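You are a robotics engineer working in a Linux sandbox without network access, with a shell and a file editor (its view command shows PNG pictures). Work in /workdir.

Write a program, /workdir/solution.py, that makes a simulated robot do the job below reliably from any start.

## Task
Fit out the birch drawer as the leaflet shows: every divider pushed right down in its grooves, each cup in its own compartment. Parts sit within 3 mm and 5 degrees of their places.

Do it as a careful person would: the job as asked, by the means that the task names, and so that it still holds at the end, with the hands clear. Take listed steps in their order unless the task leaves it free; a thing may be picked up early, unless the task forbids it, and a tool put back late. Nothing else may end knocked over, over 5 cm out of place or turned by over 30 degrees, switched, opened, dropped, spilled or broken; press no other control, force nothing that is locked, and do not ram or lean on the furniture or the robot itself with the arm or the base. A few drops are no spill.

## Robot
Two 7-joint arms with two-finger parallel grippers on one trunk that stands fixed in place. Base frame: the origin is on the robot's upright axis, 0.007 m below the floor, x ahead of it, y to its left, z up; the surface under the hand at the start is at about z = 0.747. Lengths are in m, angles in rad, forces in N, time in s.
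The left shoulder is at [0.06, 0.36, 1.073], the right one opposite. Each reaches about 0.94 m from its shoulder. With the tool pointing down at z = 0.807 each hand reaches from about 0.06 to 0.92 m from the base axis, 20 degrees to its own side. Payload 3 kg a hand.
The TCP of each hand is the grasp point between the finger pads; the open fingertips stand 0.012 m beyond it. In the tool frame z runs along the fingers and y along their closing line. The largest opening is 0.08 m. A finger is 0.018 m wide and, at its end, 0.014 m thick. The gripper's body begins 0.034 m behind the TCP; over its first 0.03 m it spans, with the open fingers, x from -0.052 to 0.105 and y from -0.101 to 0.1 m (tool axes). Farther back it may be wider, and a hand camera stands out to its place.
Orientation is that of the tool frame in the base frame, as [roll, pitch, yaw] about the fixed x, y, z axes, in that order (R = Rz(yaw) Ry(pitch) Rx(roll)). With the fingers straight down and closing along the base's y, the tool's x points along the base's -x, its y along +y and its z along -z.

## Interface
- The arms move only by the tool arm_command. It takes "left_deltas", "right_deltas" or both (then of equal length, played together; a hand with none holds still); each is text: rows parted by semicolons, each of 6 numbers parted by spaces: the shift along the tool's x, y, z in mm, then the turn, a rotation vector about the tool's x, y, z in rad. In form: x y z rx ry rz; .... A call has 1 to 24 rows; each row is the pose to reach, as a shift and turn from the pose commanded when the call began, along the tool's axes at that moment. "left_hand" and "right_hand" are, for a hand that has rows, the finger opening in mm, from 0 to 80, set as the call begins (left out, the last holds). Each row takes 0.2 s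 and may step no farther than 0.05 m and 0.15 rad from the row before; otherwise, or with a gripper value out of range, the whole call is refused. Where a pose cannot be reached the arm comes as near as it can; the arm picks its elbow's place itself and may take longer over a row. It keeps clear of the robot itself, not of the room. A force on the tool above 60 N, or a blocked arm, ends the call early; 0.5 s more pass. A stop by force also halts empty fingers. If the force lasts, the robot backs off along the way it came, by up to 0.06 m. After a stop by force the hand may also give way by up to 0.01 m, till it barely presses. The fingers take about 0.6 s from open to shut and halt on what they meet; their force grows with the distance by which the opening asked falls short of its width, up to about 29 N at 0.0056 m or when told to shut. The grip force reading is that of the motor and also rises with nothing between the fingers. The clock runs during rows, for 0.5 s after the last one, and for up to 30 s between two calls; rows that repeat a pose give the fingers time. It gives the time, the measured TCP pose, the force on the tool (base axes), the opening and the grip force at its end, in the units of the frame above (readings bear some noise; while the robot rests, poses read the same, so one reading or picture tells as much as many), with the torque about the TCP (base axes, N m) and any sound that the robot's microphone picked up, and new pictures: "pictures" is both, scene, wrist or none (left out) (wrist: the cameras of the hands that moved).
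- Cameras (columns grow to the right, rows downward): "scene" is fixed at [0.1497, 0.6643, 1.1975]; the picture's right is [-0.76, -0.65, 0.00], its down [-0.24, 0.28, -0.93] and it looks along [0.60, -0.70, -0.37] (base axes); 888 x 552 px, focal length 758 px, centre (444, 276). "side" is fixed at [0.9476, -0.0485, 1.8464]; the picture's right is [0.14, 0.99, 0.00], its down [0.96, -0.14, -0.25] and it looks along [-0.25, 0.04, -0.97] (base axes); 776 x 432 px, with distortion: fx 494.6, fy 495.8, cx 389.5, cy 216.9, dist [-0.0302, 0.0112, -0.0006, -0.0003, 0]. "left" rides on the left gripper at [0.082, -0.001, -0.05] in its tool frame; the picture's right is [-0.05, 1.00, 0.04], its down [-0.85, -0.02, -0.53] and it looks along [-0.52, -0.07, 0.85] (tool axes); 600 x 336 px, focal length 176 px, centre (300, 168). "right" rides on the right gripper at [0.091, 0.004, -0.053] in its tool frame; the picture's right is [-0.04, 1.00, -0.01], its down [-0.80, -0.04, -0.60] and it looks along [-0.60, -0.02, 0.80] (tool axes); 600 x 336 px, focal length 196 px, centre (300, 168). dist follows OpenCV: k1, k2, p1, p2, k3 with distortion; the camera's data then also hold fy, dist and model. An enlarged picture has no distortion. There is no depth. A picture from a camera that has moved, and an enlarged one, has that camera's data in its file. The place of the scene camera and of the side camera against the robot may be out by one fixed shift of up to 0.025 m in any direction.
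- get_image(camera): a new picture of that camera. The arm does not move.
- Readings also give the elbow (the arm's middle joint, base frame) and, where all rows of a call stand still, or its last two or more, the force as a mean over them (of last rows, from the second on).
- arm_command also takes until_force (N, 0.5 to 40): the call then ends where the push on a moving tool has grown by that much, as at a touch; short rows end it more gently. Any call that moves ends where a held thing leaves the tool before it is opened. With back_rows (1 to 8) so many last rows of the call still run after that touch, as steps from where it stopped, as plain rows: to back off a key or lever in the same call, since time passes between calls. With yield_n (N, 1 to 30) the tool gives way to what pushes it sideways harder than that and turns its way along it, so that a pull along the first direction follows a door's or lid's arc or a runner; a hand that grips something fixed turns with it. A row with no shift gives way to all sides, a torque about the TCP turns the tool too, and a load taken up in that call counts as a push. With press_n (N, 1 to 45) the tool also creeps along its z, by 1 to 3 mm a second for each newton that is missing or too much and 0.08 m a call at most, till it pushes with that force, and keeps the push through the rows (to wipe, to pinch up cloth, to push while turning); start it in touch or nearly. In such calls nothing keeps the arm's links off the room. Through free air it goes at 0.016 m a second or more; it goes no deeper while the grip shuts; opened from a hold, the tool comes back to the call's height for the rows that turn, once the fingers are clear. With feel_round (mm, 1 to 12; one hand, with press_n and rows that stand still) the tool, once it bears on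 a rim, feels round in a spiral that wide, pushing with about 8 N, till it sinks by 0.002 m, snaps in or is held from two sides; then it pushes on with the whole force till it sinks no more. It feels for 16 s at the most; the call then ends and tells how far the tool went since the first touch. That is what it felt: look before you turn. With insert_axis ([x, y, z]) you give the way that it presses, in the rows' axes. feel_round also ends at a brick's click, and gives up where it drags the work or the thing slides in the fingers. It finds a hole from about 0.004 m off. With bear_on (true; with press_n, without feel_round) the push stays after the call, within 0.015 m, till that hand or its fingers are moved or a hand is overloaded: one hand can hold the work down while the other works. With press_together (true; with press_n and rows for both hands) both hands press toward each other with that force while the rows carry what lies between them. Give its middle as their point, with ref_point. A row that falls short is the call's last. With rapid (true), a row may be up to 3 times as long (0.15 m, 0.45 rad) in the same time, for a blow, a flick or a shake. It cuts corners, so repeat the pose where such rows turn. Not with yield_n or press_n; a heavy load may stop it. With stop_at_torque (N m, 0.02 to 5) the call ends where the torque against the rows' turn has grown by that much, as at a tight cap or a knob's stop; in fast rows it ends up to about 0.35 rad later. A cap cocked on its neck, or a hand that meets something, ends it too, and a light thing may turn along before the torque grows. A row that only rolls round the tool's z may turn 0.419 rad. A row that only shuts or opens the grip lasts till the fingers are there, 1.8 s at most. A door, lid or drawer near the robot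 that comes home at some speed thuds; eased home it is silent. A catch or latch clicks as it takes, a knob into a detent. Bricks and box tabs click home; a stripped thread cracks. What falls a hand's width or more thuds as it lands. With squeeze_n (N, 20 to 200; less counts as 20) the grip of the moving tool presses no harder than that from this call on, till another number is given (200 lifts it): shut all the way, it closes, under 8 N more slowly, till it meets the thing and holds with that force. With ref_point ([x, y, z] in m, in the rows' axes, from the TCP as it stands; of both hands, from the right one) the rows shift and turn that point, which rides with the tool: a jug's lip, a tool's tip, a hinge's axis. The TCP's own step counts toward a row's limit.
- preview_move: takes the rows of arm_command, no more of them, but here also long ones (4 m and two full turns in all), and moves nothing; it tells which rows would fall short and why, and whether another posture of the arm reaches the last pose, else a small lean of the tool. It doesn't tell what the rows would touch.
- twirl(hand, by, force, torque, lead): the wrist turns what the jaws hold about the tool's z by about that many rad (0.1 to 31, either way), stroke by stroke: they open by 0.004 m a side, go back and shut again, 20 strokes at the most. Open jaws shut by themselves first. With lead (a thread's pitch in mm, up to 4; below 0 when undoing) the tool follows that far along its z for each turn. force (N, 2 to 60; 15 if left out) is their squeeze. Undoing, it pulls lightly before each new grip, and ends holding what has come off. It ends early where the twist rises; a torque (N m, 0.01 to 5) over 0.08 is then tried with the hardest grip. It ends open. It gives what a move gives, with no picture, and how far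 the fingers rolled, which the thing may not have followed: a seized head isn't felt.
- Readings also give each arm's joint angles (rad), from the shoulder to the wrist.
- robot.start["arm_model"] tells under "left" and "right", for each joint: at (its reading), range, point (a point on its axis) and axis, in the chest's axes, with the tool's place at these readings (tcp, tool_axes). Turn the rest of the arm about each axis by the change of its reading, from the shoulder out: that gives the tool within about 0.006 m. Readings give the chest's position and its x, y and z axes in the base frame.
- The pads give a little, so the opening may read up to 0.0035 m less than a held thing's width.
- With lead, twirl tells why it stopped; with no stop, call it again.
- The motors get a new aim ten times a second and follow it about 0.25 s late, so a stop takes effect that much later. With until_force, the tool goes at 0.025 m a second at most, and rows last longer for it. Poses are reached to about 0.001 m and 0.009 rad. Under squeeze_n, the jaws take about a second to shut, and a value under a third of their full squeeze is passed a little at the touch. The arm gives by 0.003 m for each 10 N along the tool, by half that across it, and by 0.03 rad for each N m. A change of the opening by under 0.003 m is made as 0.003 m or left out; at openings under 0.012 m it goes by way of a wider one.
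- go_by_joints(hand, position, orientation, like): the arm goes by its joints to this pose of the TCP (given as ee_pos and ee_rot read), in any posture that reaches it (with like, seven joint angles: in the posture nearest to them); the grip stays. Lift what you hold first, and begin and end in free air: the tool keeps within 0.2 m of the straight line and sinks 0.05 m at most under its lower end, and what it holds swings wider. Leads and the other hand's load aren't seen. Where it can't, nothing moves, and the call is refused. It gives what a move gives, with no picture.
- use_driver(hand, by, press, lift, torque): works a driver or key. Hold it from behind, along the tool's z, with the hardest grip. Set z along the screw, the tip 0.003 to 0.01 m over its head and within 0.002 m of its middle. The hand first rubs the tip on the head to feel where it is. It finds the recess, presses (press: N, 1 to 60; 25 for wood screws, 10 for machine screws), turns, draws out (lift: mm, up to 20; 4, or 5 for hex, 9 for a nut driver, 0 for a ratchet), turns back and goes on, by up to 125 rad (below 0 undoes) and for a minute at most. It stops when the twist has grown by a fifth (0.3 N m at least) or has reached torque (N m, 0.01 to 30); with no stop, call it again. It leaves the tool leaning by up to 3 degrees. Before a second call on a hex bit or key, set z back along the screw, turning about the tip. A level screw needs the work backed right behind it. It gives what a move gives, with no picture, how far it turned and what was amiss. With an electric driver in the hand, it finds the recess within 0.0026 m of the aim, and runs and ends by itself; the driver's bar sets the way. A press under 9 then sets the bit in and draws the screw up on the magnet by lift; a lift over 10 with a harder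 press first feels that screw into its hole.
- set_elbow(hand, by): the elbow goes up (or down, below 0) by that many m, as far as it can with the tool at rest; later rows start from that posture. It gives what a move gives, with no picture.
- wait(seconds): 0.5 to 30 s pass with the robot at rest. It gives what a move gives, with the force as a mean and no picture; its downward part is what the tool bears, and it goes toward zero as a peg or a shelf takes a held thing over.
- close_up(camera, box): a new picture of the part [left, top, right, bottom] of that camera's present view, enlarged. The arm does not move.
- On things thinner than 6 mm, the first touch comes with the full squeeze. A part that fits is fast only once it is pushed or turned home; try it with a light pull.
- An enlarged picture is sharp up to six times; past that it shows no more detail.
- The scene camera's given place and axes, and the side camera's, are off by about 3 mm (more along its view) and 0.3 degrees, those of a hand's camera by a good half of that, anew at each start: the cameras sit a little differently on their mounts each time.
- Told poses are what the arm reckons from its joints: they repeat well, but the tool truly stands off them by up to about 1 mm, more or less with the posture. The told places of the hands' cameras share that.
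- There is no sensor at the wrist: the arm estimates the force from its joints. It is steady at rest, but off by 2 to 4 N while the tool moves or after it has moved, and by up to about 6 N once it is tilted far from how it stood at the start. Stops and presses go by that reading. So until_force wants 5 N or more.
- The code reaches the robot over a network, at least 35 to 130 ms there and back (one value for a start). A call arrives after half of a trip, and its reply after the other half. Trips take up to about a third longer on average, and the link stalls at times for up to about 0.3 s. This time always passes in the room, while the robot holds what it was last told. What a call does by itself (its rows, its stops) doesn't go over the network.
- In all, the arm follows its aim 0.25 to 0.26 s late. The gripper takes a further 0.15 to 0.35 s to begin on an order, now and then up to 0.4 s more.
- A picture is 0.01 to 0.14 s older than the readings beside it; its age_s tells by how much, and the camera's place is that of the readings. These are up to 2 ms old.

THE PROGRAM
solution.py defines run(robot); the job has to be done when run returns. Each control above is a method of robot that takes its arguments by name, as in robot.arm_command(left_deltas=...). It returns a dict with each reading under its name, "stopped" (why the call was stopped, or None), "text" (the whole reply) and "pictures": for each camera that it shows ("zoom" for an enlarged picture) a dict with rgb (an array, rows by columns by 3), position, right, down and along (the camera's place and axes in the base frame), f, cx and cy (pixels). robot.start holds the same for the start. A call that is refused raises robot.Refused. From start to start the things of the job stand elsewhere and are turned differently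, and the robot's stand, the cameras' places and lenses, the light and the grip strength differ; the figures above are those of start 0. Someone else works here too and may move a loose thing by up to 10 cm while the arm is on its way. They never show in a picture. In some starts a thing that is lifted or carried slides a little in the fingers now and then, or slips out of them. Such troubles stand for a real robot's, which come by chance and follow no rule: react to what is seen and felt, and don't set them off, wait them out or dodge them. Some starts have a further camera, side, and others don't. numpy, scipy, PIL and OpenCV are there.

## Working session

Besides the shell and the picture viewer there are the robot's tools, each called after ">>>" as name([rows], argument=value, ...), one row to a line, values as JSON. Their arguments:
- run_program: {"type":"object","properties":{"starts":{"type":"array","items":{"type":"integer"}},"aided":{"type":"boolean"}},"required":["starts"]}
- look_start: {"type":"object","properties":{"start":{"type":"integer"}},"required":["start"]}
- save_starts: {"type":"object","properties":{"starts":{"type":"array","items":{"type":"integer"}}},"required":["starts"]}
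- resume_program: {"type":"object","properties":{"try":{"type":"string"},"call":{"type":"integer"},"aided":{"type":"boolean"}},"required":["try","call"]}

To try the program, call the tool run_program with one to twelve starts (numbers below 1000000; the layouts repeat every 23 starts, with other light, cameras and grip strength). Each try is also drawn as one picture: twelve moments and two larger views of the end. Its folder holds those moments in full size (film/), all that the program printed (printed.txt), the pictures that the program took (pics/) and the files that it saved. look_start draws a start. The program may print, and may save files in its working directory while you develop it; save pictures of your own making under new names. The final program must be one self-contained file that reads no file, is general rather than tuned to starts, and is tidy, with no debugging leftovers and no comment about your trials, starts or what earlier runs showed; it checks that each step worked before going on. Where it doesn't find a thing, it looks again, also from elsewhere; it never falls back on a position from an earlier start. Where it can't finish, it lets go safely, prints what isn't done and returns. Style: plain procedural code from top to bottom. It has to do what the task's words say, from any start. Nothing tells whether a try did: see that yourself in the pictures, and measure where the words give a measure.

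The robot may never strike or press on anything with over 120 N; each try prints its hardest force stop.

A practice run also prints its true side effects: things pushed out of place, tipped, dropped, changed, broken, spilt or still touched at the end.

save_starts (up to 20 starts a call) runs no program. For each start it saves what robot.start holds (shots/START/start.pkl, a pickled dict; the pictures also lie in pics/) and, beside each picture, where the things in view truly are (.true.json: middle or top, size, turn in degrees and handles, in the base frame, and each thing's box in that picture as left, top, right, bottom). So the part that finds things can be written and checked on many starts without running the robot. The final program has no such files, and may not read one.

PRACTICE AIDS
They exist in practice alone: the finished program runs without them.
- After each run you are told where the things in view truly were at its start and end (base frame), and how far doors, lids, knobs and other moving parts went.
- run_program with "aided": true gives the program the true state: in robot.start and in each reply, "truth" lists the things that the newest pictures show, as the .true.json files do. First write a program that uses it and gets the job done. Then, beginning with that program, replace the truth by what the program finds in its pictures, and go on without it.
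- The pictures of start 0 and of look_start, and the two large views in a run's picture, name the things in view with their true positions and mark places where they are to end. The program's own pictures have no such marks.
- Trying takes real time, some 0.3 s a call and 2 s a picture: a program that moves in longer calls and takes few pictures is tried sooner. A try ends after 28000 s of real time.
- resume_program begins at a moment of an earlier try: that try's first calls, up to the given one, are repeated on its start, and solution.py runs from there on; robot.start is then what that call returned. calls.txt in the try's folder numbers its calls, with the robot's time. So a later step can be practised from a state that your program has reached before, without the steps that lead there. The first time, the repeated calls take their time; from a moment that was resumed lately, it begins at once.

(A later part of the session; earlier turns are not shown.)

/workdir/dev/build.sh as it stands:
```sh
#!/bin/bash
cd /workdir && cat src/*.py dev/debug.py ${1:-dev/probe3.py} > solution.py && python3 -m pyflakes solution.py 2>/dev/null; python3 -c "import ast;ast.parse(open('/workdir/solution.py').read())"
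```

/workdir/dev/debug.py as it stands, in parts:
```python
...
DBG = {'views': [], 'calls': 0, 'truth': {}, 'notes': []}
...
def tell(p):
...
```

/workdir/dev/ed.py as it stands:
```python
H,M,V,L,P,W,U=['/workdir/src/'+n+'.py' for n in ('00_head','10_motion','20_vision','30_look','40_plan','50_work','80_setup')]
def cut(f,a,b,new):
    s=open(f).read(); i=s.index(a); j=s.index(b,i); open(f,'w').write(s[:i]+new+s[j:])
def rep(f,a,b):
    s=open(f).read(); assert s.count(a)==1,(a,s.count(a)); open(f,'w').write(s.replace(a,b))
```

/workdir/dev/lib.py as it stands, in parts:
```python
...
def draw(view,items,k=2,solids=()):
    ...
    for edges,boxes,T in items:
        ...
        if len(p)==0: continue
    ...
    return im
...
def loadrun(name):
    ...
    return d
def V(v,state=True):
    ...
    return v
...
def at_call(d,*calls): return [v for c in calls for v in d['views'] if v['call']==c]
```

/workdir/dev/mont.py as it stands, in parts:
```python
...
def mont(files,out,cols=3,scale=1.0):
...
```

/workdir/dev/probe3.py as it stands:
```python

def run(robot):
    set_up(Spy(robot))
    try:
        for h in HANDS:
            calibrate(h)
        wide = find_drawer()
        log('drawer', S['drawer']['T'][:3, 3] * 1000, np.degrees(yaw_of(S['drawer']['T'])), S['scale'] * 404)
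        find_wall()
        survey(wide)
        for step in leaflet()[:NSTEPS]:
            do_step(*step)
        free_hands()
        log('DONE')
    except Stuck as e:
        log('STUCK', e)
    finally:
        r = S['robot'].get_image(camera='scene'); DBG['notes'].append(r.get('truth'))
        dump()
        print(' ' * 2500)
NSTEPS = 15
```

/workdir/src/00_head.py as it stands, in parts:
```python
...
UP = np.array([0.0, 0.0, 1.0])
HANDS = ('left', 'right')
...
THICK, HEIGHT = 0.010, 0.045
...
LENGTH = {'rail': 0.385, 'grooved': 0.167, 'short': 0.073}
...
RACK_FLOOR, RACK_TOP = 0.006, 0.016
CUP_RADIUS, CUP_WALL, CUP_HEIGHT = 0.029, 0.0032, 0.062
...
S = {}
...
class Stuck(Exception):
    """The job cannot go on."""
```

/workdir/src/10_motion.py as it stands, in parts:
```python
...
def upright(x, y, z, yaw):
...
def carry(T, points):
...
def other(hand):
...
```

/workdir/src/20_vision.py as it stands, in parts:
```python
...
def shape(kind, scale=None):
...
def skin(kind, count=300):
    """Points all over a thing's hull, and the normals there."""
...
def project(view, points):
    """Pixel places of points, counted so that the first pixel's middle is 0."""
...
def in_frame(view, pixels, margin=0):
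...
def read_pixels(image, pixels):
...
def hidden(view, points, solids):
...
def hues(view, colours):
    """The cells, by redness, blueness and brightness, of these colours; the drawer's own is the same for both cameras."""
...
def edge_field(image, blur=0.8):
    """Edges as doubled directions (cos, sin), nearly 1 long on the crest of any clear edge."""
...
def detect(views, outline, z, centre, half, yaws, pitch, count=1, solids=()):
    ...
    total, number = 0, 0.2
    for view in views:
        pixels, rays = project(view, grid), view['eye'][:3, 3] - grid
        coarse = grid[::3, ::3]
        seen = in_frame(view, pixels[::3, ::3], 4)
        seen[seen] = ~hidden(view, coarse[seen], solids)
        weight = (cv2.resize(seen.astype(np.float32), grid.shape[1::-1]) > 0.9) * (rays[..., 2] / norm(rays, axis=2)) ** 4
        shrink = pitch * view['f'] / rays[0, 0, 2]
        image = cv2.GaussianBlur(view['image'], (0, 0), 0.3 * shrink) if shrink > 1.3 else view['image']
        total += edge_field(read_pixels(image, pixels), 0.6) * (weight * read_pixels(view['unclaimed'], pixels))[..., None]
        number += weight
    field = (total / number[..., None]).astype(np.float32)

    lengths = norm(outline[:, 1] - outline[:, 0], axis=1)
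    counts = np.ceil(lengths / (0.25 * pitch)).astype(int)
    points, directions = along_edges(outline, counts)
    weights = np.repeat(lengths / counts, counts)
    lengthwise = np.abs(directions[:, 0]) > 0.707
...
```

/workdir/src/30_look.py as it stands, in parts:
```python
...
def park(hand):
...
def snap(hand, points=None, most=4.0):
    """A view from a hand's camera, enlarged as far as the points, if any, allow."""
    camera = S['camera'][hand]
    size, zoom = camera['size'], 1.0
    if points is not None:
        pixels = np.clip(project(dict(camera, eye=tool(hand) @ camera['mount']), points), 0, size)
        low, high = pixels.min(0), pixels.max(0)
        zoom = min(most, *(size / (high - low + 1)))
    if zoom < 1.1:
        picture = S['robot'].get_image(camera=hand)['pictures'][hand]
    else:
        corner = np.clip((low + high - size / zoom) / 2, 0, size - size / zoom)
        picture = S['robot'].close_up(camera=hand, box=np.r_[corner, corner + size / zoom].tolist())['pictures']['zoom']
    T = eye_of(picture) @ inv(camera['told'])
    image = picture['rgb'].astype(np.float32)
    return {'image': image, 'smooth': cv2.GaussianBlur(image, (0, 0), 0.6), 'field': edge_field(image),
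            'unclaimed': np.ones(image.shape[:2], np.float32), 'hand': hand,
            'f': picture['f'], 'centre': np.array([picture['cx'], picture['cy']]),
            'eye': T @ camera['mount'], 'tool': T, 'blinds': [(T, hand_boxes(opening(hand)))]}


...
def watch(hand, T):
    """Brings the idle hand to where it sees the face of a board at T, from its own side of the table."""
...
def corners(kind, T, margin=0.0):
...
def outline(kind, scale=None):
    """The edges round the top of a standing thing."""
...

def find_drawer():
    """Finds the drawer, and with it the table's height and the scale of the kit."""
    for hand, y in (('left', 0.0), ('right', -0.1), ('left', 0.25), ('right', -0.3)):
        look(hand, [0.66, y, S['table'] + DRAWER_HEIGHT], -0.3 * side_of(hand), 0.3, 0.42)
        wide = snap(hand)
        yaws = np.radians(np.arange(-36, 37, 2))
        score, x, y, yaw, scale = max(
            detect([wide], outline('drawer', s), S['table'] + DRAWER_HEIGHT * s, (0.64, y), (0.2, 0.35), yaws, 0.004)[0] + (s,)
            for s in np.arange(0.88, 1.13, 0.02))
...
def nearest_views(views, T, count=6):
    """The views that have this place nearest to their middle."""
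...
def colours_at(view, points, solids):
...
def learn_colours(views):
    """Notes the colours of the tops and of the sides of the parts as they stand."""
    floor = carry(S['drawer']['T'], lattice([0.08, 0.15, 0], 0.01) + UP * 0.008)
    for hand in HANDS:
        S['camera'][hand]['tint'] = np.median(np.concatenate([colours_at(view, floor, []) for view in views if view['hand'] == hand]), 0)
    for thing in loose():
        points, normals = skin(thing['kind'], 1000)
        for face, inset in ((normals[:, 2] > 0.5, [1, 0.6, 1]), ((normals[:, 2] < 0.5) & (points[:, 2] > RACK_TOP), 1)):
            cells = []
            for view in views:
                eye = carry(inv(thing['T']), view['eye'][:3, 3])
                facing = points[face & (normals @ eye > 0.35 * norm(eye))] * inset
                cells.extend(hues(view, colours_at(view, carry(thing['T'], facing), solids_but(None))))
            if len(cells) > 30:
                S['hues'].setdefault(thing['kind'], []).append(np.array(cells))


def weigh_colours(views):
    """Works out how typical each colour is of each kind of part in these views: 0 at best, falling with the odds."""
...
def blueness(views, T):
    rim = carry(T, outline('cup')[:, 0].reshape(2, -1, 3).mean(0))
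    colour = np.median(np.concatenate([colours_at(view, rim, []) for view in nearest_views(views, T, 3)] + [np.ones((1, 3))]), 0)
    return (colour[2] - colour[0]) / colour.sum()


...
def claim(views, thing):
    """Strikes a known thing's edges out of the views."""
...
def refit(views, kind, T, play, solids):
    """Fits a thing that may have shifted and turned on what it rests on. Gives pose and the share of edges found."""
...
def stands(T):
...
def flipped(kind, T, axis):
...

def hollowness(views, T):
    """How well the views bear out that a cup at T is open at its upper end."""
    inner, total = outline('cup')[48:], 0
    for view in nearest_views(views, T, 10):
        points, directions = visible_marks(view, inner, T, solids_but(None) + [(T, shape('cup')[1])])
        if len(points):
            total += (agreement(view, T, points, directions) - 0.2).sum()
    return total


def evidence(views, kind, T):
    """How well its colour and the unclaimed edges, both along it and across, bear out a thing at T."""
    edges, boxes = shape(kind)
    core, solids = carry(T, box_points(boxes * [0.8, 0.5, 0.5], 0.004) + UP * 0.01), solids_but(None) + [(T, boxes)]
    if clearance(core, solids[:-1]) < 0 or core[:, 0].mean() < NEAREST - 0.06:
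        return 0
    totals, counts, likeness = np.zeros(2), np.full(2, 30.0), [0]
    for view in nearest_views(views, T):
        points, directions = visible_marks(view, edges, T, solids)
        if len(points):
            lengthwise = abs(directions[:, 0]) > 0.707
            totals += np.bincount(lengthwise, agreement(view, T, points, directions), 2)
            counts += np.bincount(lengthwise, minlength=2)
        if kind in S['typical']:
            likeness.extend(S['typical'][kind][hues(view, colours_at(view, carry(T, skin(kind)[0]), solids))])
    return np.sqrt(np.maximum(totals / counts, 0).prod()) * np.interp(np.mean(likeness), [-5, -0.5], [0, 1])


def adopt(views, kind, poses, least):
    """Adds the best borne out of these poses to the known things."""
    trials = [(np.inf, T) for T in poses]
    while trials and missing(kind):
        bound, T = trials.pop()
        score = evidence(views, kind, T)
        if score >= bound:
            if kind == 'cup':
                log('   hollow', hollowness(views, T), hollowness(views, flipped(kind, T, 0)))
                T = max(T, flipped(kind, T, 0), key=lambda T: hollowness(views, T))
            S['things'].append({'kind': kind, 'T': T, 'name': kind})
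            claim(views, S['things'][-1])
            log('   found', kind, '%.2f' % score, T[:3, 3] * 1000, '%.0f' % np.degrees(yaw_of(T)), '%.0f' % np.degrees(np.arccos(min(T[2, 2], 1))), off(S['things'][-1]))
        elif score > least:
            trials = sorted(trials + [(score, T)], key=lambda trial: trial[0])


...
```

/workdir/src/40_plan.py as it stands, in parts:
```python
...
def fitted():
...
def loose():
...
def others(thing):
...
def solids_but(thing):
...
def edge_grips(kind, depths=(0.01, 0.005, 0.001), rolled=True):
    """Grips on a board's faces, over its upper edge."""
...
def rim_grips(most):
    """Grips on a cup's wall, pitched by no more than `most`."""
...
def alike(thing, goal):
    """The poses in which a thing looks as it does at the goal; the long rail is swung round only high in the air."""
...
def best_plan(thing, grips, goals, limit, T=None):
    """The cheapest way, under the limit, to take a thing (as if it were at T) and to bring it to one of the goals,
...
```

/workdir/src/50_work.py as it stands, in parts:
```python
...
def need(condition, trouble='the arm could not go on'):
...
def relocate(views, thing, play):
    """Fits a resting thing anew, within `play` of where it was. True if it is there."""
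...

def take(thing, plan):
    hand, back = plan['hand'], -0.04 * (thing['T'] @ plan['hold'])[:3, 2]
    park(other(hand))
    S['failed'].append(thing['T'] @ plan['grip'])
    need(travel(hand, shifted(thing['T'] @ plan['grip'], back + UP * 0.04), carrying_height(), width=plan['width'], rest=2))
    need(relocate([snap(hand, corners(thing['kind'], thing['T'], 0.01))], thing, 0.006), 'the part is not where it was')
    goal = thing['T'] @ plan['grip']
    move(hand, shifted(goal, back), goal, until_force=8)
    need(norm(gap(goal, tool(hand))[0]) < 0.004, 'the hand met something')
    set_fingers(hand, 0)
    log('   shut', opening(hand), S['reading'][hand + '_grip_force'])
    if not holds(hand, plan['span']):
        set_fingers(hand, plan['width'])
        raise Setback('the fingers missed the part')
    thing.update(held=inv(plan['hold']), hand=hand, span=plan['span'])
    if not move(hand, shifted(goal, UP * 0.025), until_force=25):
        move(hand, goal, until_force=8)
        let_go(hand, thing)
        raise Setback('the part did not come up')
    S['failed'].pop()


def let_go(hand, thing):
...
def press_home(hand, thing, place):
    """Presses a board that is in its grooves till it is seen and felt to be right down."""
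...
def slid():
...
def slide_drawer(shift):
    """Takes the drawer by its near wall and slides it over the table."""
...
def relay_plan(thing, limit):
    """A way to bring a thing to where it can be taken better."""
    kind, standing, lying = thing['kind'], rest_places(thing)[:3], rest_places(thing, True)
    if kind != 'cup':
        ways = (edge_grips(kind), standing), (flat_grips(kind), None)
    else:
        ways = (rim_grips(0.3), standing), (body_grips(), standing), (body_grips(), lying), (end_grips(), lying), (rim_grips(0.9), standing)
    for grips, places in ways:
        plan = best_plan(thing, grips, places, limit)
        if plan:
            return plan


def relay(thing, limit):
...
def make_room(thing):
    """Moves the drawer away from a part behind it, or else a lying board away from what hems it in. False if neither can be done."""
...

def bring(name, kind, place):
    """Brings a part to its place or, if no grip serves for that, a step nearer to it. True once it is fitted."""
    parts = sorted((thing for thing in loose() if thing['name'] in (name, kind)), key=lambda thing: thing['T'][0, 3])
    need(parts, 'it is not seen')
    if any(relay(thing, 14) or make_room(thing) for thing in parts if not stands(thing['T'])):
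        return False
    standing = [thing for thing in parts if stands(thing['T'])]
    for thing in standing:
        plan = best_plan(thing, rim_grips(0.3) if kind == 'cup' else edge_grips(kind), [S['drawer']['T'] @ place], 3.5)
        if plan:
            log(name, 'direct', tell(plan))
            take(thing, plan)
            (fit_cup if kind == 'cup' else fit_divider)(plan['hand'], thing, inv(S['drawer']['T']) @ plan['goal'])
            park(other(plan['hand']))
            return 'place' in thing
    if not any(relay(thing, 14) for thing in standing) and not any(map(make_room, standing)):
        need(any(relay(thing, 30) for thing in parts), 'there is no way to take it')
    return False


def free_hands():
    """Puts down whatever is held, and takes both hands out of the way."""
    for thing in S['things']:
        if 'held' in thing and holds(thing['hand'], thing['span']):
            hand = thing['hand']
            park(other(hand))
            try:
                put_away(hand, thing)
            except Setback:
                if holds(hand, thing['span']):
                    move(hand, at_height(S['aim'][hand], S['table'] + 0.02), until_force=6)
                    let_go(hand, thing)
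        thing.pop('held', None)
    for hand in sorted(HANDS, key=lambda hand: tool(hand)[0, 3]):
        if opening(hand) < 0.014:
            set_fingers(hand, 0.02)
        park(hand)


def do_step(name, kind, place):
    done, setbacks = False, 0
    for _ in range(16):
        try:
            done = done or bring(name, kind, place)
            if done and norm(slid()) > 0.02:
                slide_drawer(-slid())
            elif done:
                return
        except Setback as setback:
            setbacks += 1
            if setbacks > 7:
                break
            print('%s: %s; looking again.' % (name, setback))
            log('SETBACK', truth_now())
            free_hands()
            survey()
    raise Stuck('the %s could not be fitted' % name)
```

View /workdir/dev/a.png

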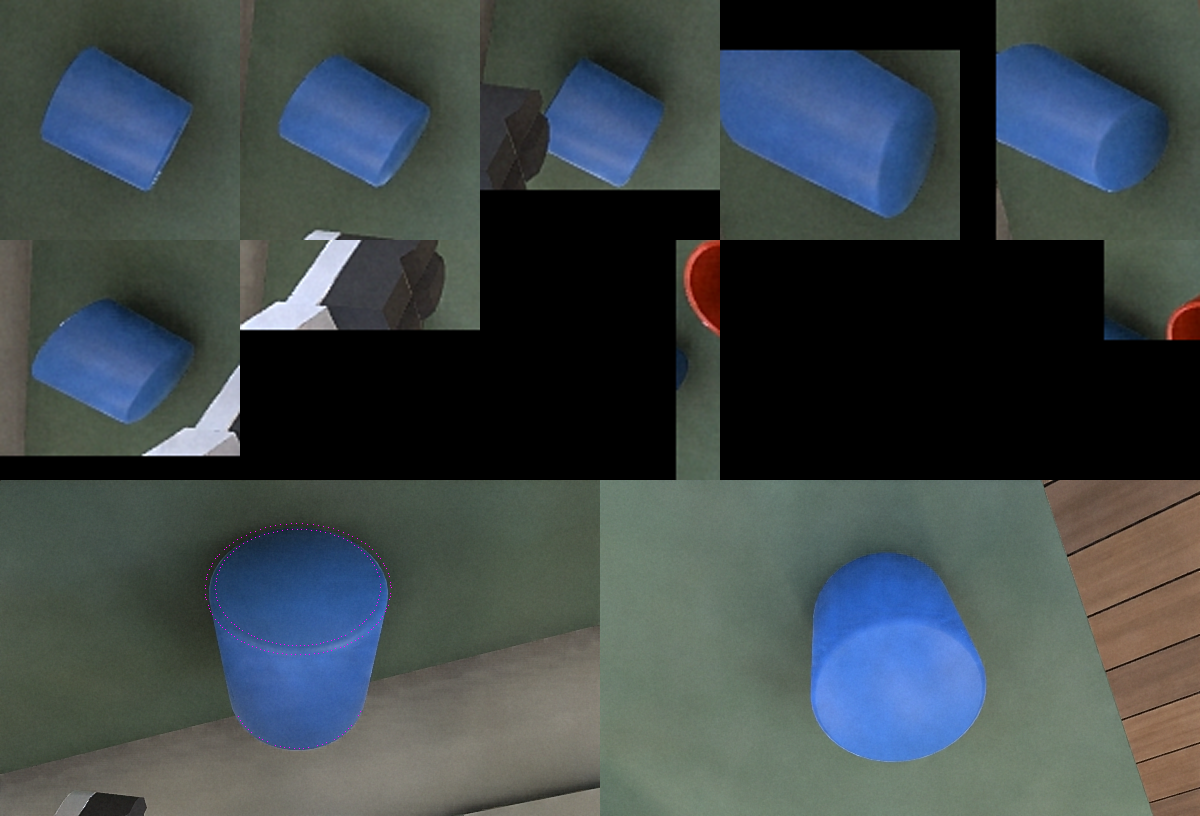

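```bash
cd /workdir; cat > /tmp/a.py <<'E'
exec(open('/workdir/dev/lib.py').read())
def off(t): return ''
d=loadrun('046_start189')
vs=[v for v in d['views'] if v['by']=='look_down' and 103<v['call']<174]
views=[V(v) for v in vs]; print(len(views),[t['name'] for t in loose()])
weigh_colours(views[:13])
for t in others(None): claim(views,t)
T0=upright(0.361,0,S['table'],0); T1=flipped('cup',T0,0)
for T in (T0,T1):
    T,share=refit(views,'cup',T,0.002,solids_but(None))
    ty=S['typical']; e=evidence(views,'cup',T); S['typical']={}; e0=evidence(views,'cup',T); S['typical']=ty
    print(T[:3,3],share,e,e0)
mont([draw(v,[(*shape('cup'),T)],1) for v in nearest_views(views,T)],'/workdir/dev/a.png',3,0.7)
E
python3 /tmp/a.py
```

```text
30 ['cup']
[ 0.3617 -0.0005  0.7433] 0.452991452991453 0.13597679091566262 0.365495531986763
[0.3602 0.0003 0.8015] 0.6338028169014085 0.10842671911806888 0.47185534217266467
```

View /workdir/dev/a.png

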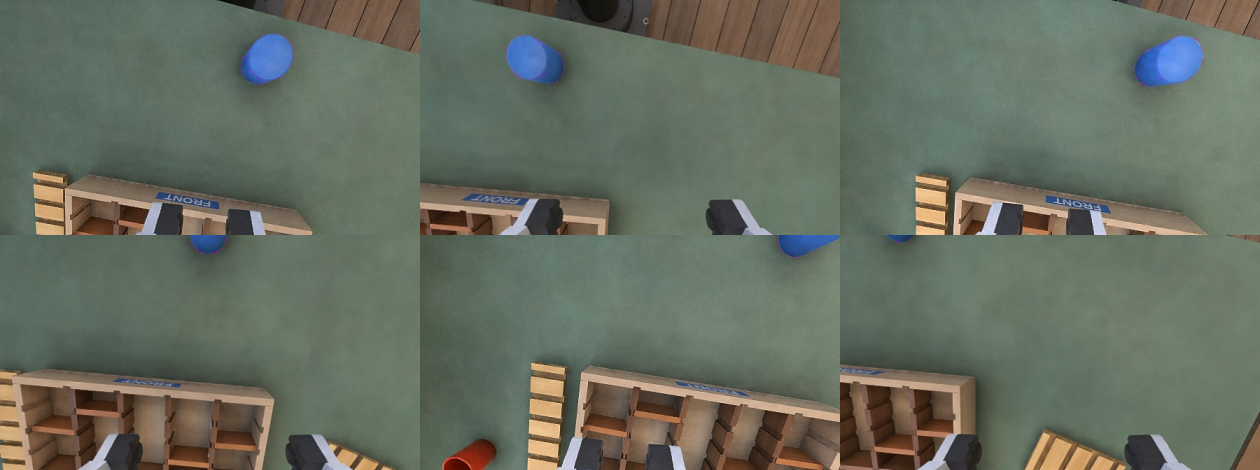

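```bash
cd /workdir; cat > /tmp/e.py <<'E'
exec(open('/workdir/dev/ed.py').read())
cut(L,'def hollowness(views, T):','def evidence(','''def hollowness(views, T):
    """Above 0 if the views show a rim round the upper end of a cup at T, below 0 if they show that end plain."""
    rim, inside = (carry(T, cup_ring(walls)) for walls in (0.6, 2.0))
    total = 0
    for view in nearest_views(views, T, 10):
        pixels = project(view, np.array([rim, inside]))
        clear = in_frame(view, pixels).all(0) & ~hidden(view, inside, solids_but(None)) & (norm(pixels[0] - pixels[1], axis=1) > 2.5)
        if clear.sum() > 8 and carry(inv(T), view['eye'][:3, 3])[2] > CUP_HEIGHT + 0.03:
            contrast = abs(np.subtract(*np.log(read_pixels(view['smooth'], pixels[:, clear]).sum(-1) + 10)))
            total += (min(np.median(contrast), 0.24) - 0.12) * norm(pixels[0] - pixels[1], axis=1)[clear].sum()
    return total


def open_end_up(views, T):
    """A cup's pose, turned over if its open end is the other one."""
    log('   hollow', hollowness(views, T), hollowness(views, flipped('cup', T, 0)))
    return max(T, flipped('cup', T, 0), key=lambda T: hollowness(views, T))


''')
cut(L,'''            if kind == 'cup':
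                log('   hollow',''','''            claim(views, S['things'][-1])''','''            S['things'].append({'kind': kind, 'T': open_end_up(views, T) if kind == 'cup' else T, 'name': kind})
''')
rep(L,'''def find_drawer():''','''def cup_ring(walls):
    """Points round a cup's top, so many wall thicknesses in from its outside."""
    share = 1 - walls * CUP_WALL / CUP_RADIUS
    return outline('cup')[:48, 0] * [share, share, 1]


def find_drawer():''')
rep(L,'''    rim = carry(T, outline('cup')[:, 0].reshape(2, -1, 3).mean(0))
''','''    rim = carry(T, cup_ring(0.5))
''')
cut(L,'''        points, normals = skin(thing['kind'], 1000)''','''            if len(cells) > 30:''','''        points, normals = skin(thing['kind'], 1000)
        top, side = normals[:, 2] > 0.5, (normals[:, 2] < 0.5) & (points[:, 2] > RACK_TOP)
        faces = [(points[top] * [1, 0.6, 1], normals[top]), (points[side], normals[side])]
        for face, outward in faces + [(cup_ring(0.5), np.tile(UP, (48, 1)))] * (thing['kind'] == 'cup'):
            cells = []
            for view in views:
                eye = carry(inv(thing['T']), view['eye'][:3, 3])
                facing = face[outward @ eye > 0.35 * norm(eye)]
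                cells.extend(hues(view, colours_at(view, carry(thing['T'], facing), solids_but(None))))
''')
rep(L,"np.interp(np.mean(likeness), [-5, -0.5], [0, 1])","np.interp(np.mean(likeness), [-5, -0.5], [0.6 * (kind == 'cup'), 1])")
# memory
rep(L,"""    return {'image': image, 'smooth': cv2.GaussianBlur(image, (0, 0), 0.6), 'field': edge_field(image),
            'unclaimed': np.ones(image.shape[:2], np.float32), 'hand': hand,""","""    return {'image': np.uint8(image), 'smooth': cv2.GaussianBlur(image, (0, 0), 0.6), 'field': edge_field(image),
            'unclaimed': np.ones(image.shape[:2], np.uint8), 'hand': hand,""")
rep(V,"""        image = cv2.GaussianBlur(view['image'], (0, 0), 0.3 * shrink) if shrink > 1.3 else view['image']
""","""        image = cv2.GaussianBlur(np.float32(view['image']), (0, 0), 0.3 * shrink if shrink > 1.3 else 0.1)
""")
E
python3 /tmp/e.py; cat > /tmp/a.py <<'E'
exec(open('/workdir/dev/lib.py').read())
def log(*a): pass
def contrasts(views,T):
    out=[]
    for v in nearest_views(views,T,10):
        g={}; 
        def m(a,b,g=g): g['c']=a; return a if a<b else b
        globals()['min']=m; hollowness([v],T); del globals()['min']
        if g: out.append('%.2f'%g['c'])
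    return ' '.join(out)
def both(name,views,T): print(name,'%.0f %.0f'%(hollowness(views,T),hollowness(views,flipped('cup',T,0))),'|',contrasts(views,T),'|',contrasts(views,flipped('cup',T,0)))
d=loadrun('046_start189')
v=V(at_call(d,87)[0]); T=[t for t in S['things'] if t['name']=='blue cup'][0]['T']; S['things']=fitted()
both('closed close',[v],T); both('closed survey',[V(v,False) for v in d['views'] if v['by']=='look_down' and v['call']<84],T)
T=upright(0.3602,0.0003,S['table'],0); both('closed top',[V(at_call(d,101)[0],False)],T); both('closed top survey',[V(v,False) for v in d['views'] if v['by']=='look_down' and 103<v['call']<174],T)
for r in sorted(glob.glob('/workdir/runs/03[56]_start*'))[-12::2]:
    d=loadrun(r.split('/')[-1]); vs=[v for v in d['views'] if v['by']=='look_down'][:13]; views=[V(v,False) for v in vs]; V([v for v in d['views'] if v['call']>vs[-1]['call']][0])
    for t in loose():
        if t['kind']=='cup' and t['name']!='blue cup': both(r[-3:]+t['name'],views,t['T'])
d=loadrun('042_start142'); t=[v for v in d['views'] if v['call']>978 and v['by']=='take'][0]; v=V(t)
views=[V(v,False) for v in d['views'] if v['by']=='look_down' and 978<v['call']<t['call']]
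for c in loose():
    if abs(c['T'][2,2])<0.9: S['things']=fitted(); both('142 survey',views,c['T']); both('142 close',[v],c['T'])
E
python3 /tmp/a.py
```

```text
closed close -11 0 | 0.10 | 
closed survey -16 0 | 0.11 0.08 0.07 0.07 0.23 | 
closed top -28 0 | 0.08 | 
closed top survey -6 0 | 0.13 0.10 0.10 | 
115red cup 63 0 | 1.05 0.91 | 
115white cup 64 0 | 0.76 0.65 0.84 | 
117white cup 33 0 | 0.60 | 
117red cup 29 0 | 0.97 | 
119red cup 57 0 | 0.91 1.00 | 
119white cup 80 0 | 0.57 0.75 0.56 0.69 | 
121white cup 70 0 | 0.78 0.63 | 
121red cup 25 0 | 0.97 | 
123red cup 55 0 | 0.90 0.99 | 
123white cup 42 0 | 0.45 0.45 | 
125white cup 118 0 | 0.68 0.68 0.59 0.59 | 
125red cup 30 0 | 0.77 | 
142 survey 0 65 |  | 0.06 0.20 0.11 0.15 0.41 0.49 0.29 0.25
142 close 0 65 |  | 0.24
```

```bash
cd /workdir; cat >> /tmp/a.py <<'E'
c=[c for c in V(t) and loose() if abs(c['T'][2,2])<0.9][0]; T=c['T']; ims=[]
for v in nearest_views(views,T,8):
    u,w=project(v,carry(T,[0,0,.03])).astype(int); im=cv2.copyMakeBorder(v['image'].astype(np.uint8)[:,:,::-1],100,100,100,100,0)[max(w+40,0):w+160,max(u+40,0):u+160]
    ims.append(cv2.resize(im,(240,240),interpolation=cv2.INTER_CUBIC) if im.size else np.zeros((240,240,3),np.uint8))
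ims.append(cv2.resize(bgr(t)[:,132:468],(240,240)))
mont(ims,'/workdir/dev/a.png',5)
E
sed -i 's/min(np.median(contrast), 0.24) - 0.12/min(np.quantile(contrast, 0.75), 0.5) - 0.25/' src/30_look.py; python3 /tmp/a.py | grep -v "^1[12]"
```

```text
closed close -70 0 | 0.13 | 
closed survey -61 0 | 0.22 0.10 0.12 0.10 0.24 | 
closed top -88 0 | 0.11 | 
closed top survey -64 0 | 0.18 0.15 0.16 | 
142 survey 0 141 |  | 0.18 0.31 0.26 0.35 0.54 0.72 0.76 0.54
142 close 0 135 |  | 0.57
```

View /workdir/dev/a.png

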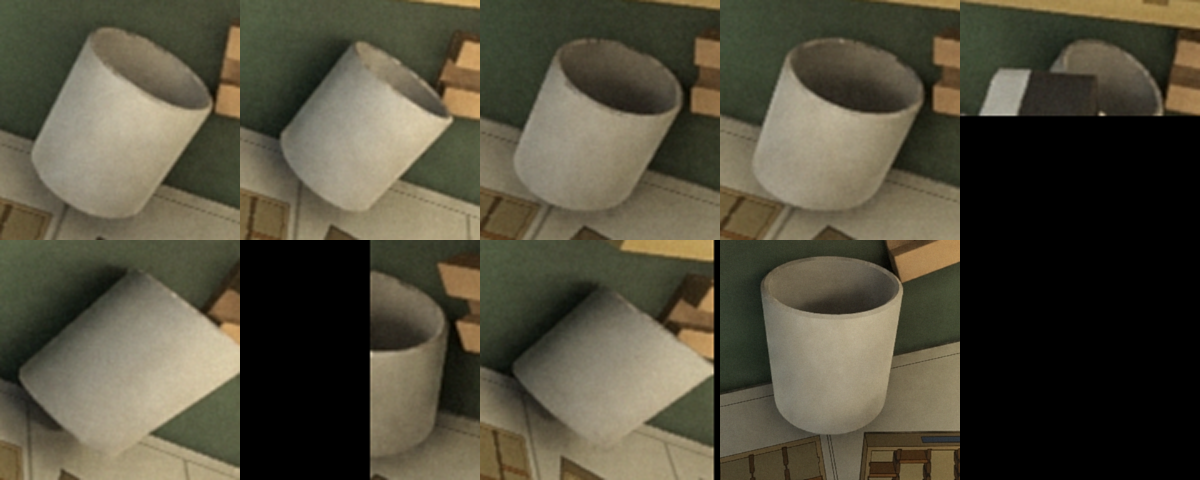

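```bash
cd /workdir; cat > /tmp/e.py <<'E'
exec(open('/workdir/dev/ed.py').read())
rep(L,"min(np.quantile(contrast, 0.75), 0.5) - 0.25","min(np.quantile(contrast, 0.75), 0.55) - 0.26")
cut(L,'def open_end_up(views, T):','def evidence(','''def wrong_end_up(views, kind, T):
    log('   hollow', hollowness(views, T), hollowness(views, flipped('cup', T, 0))) if kind == 'cup' and not stands(T) else 0
    return kind == 'cup' and hollowness(views, T) < hollowness(views, flipped(kind, T, 0))


''')
rep(L,"open_end_up(views, T) if kind == 'cup' else T","flipped(kind, T, 0) if wrong_end_up(views, kind, T) else T")
rep(W,'''def take(thing, plan):
''','''def take(thing, plan):
    """Takes a thing up. False if, seen from near by, it is a cup that lies the other way round."""
''')
rep(W,'''    need(relocate([snap(hand, corners(thing['kind'], thing['T'], 0.01))], thing, 0.006), 'the part is not where it was')
''','''    views = [snap(hand, corners(thing['kind'], thing['T'], 0.01))]
    need(relocate(views, thing, 0.006), 'the part is not where it was')
    if wrong_end_up(views, thing['kind'], thing['T']):
        thing['T'] = flipped('cup', thing['T'], 0)
        return False
''')
rep(W,'''    S['failed'].pop()
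''','''    S['failed'].pop()
    return True
''')
rep(W,'''    if plan:
        log(thing['name'], 'relay', tell(plan))
        take(thing, plan)
        if thing''','''    log(thing['name'], 'relay', plan and tell(plan))
    if plan and take(thing, plan):
        if thing''')
cut(W,'def bring(name, kind, place):','def free_hands():','''def in_grooves(thing, goal):
    ends = np.outer([1, -1], [LENGTH[thing['kind']] / 2 * S['scale'], 0, 0])
    return (abs(carry(inv(goal) @ thing['T'], ends) - ends) < [0.003, 0.002, HEIGHT * S['scale'] - 0.003]).all()


def bring(name, kind, place):
    """Brings a part to its place or, if no grip serves for that, a step nearer to it."""
    parts = sorted((thing for thing in loose() if thing['name'] in (name, kind)), key=lambda thing: thing['T'][0, 3])
    need(parts, 'it is not seen')
    for thing in parts:
        for goal in alike(thing, S['drawer']['T'] @ place):
            if kind != 'cup' and in_grooves(thing, goal):
                hand = HANDS[int(goal[1, 3] < 0)]
                log(name, 'IN GROOVES')
                park(hand)
                watch(other(hand), goal)
                return press_home(hand, thing, inv(S['drawer']['T']) @ goal)
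    if any(relay(thing, 14) or make_room(thing) for thing in parts if not stands(thing['T'])):
        return
    standing = [thing for thing in parts if stands(thing['T'])]
    for thing in standing:
        plan = best_plan(thing, rim_grips(0.3) if kind == 'cup' else edge_grips(kind), [S['drawer']['T'] @ place], 3.5)
        if plan:
            log(name, 'direct', tell(plan))
            if take(thing, plan):
                (fit_cup if kind == 'cup' else fit_divider)(plan['hand'], thing, inv(S['drawer']['T']) @ plan['goal'])
            return park(other(plan['hand']))
    if not any(relay(thing, 14) for thing in standing) and not any(map(make_room, standing)):
        need(any(relay(thing, 30) for thing in parts), 'there is no way to take it')


''')
cut(W,'''    done, setbacks = False, 0''','''        except Setback as setback:''','''    count, setbacks = len(fitted()), 0
    for _ in range(20):
        try:
            if len(fitted()) == count:
                bring(name, kind, place)
            elif norm(slid()) > 0.02:
                slide_drawer(-slid())
            else:
                return
''')
rep('/workdir/dev/probe3.py','''NSTEPS = 15''','''NSTEPS, SURVEYS = 15, 5
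def survey(*a, _s=survey):
    DBG['n'] = DBG.get('n', 0) + 1
    if DBG['n'] > SURVEYS: raise Stuck('enough surveys')
    _s(*a)''')
E
python3 /tmp/e.py; dev/build.sh
```

```text
(no output)
```

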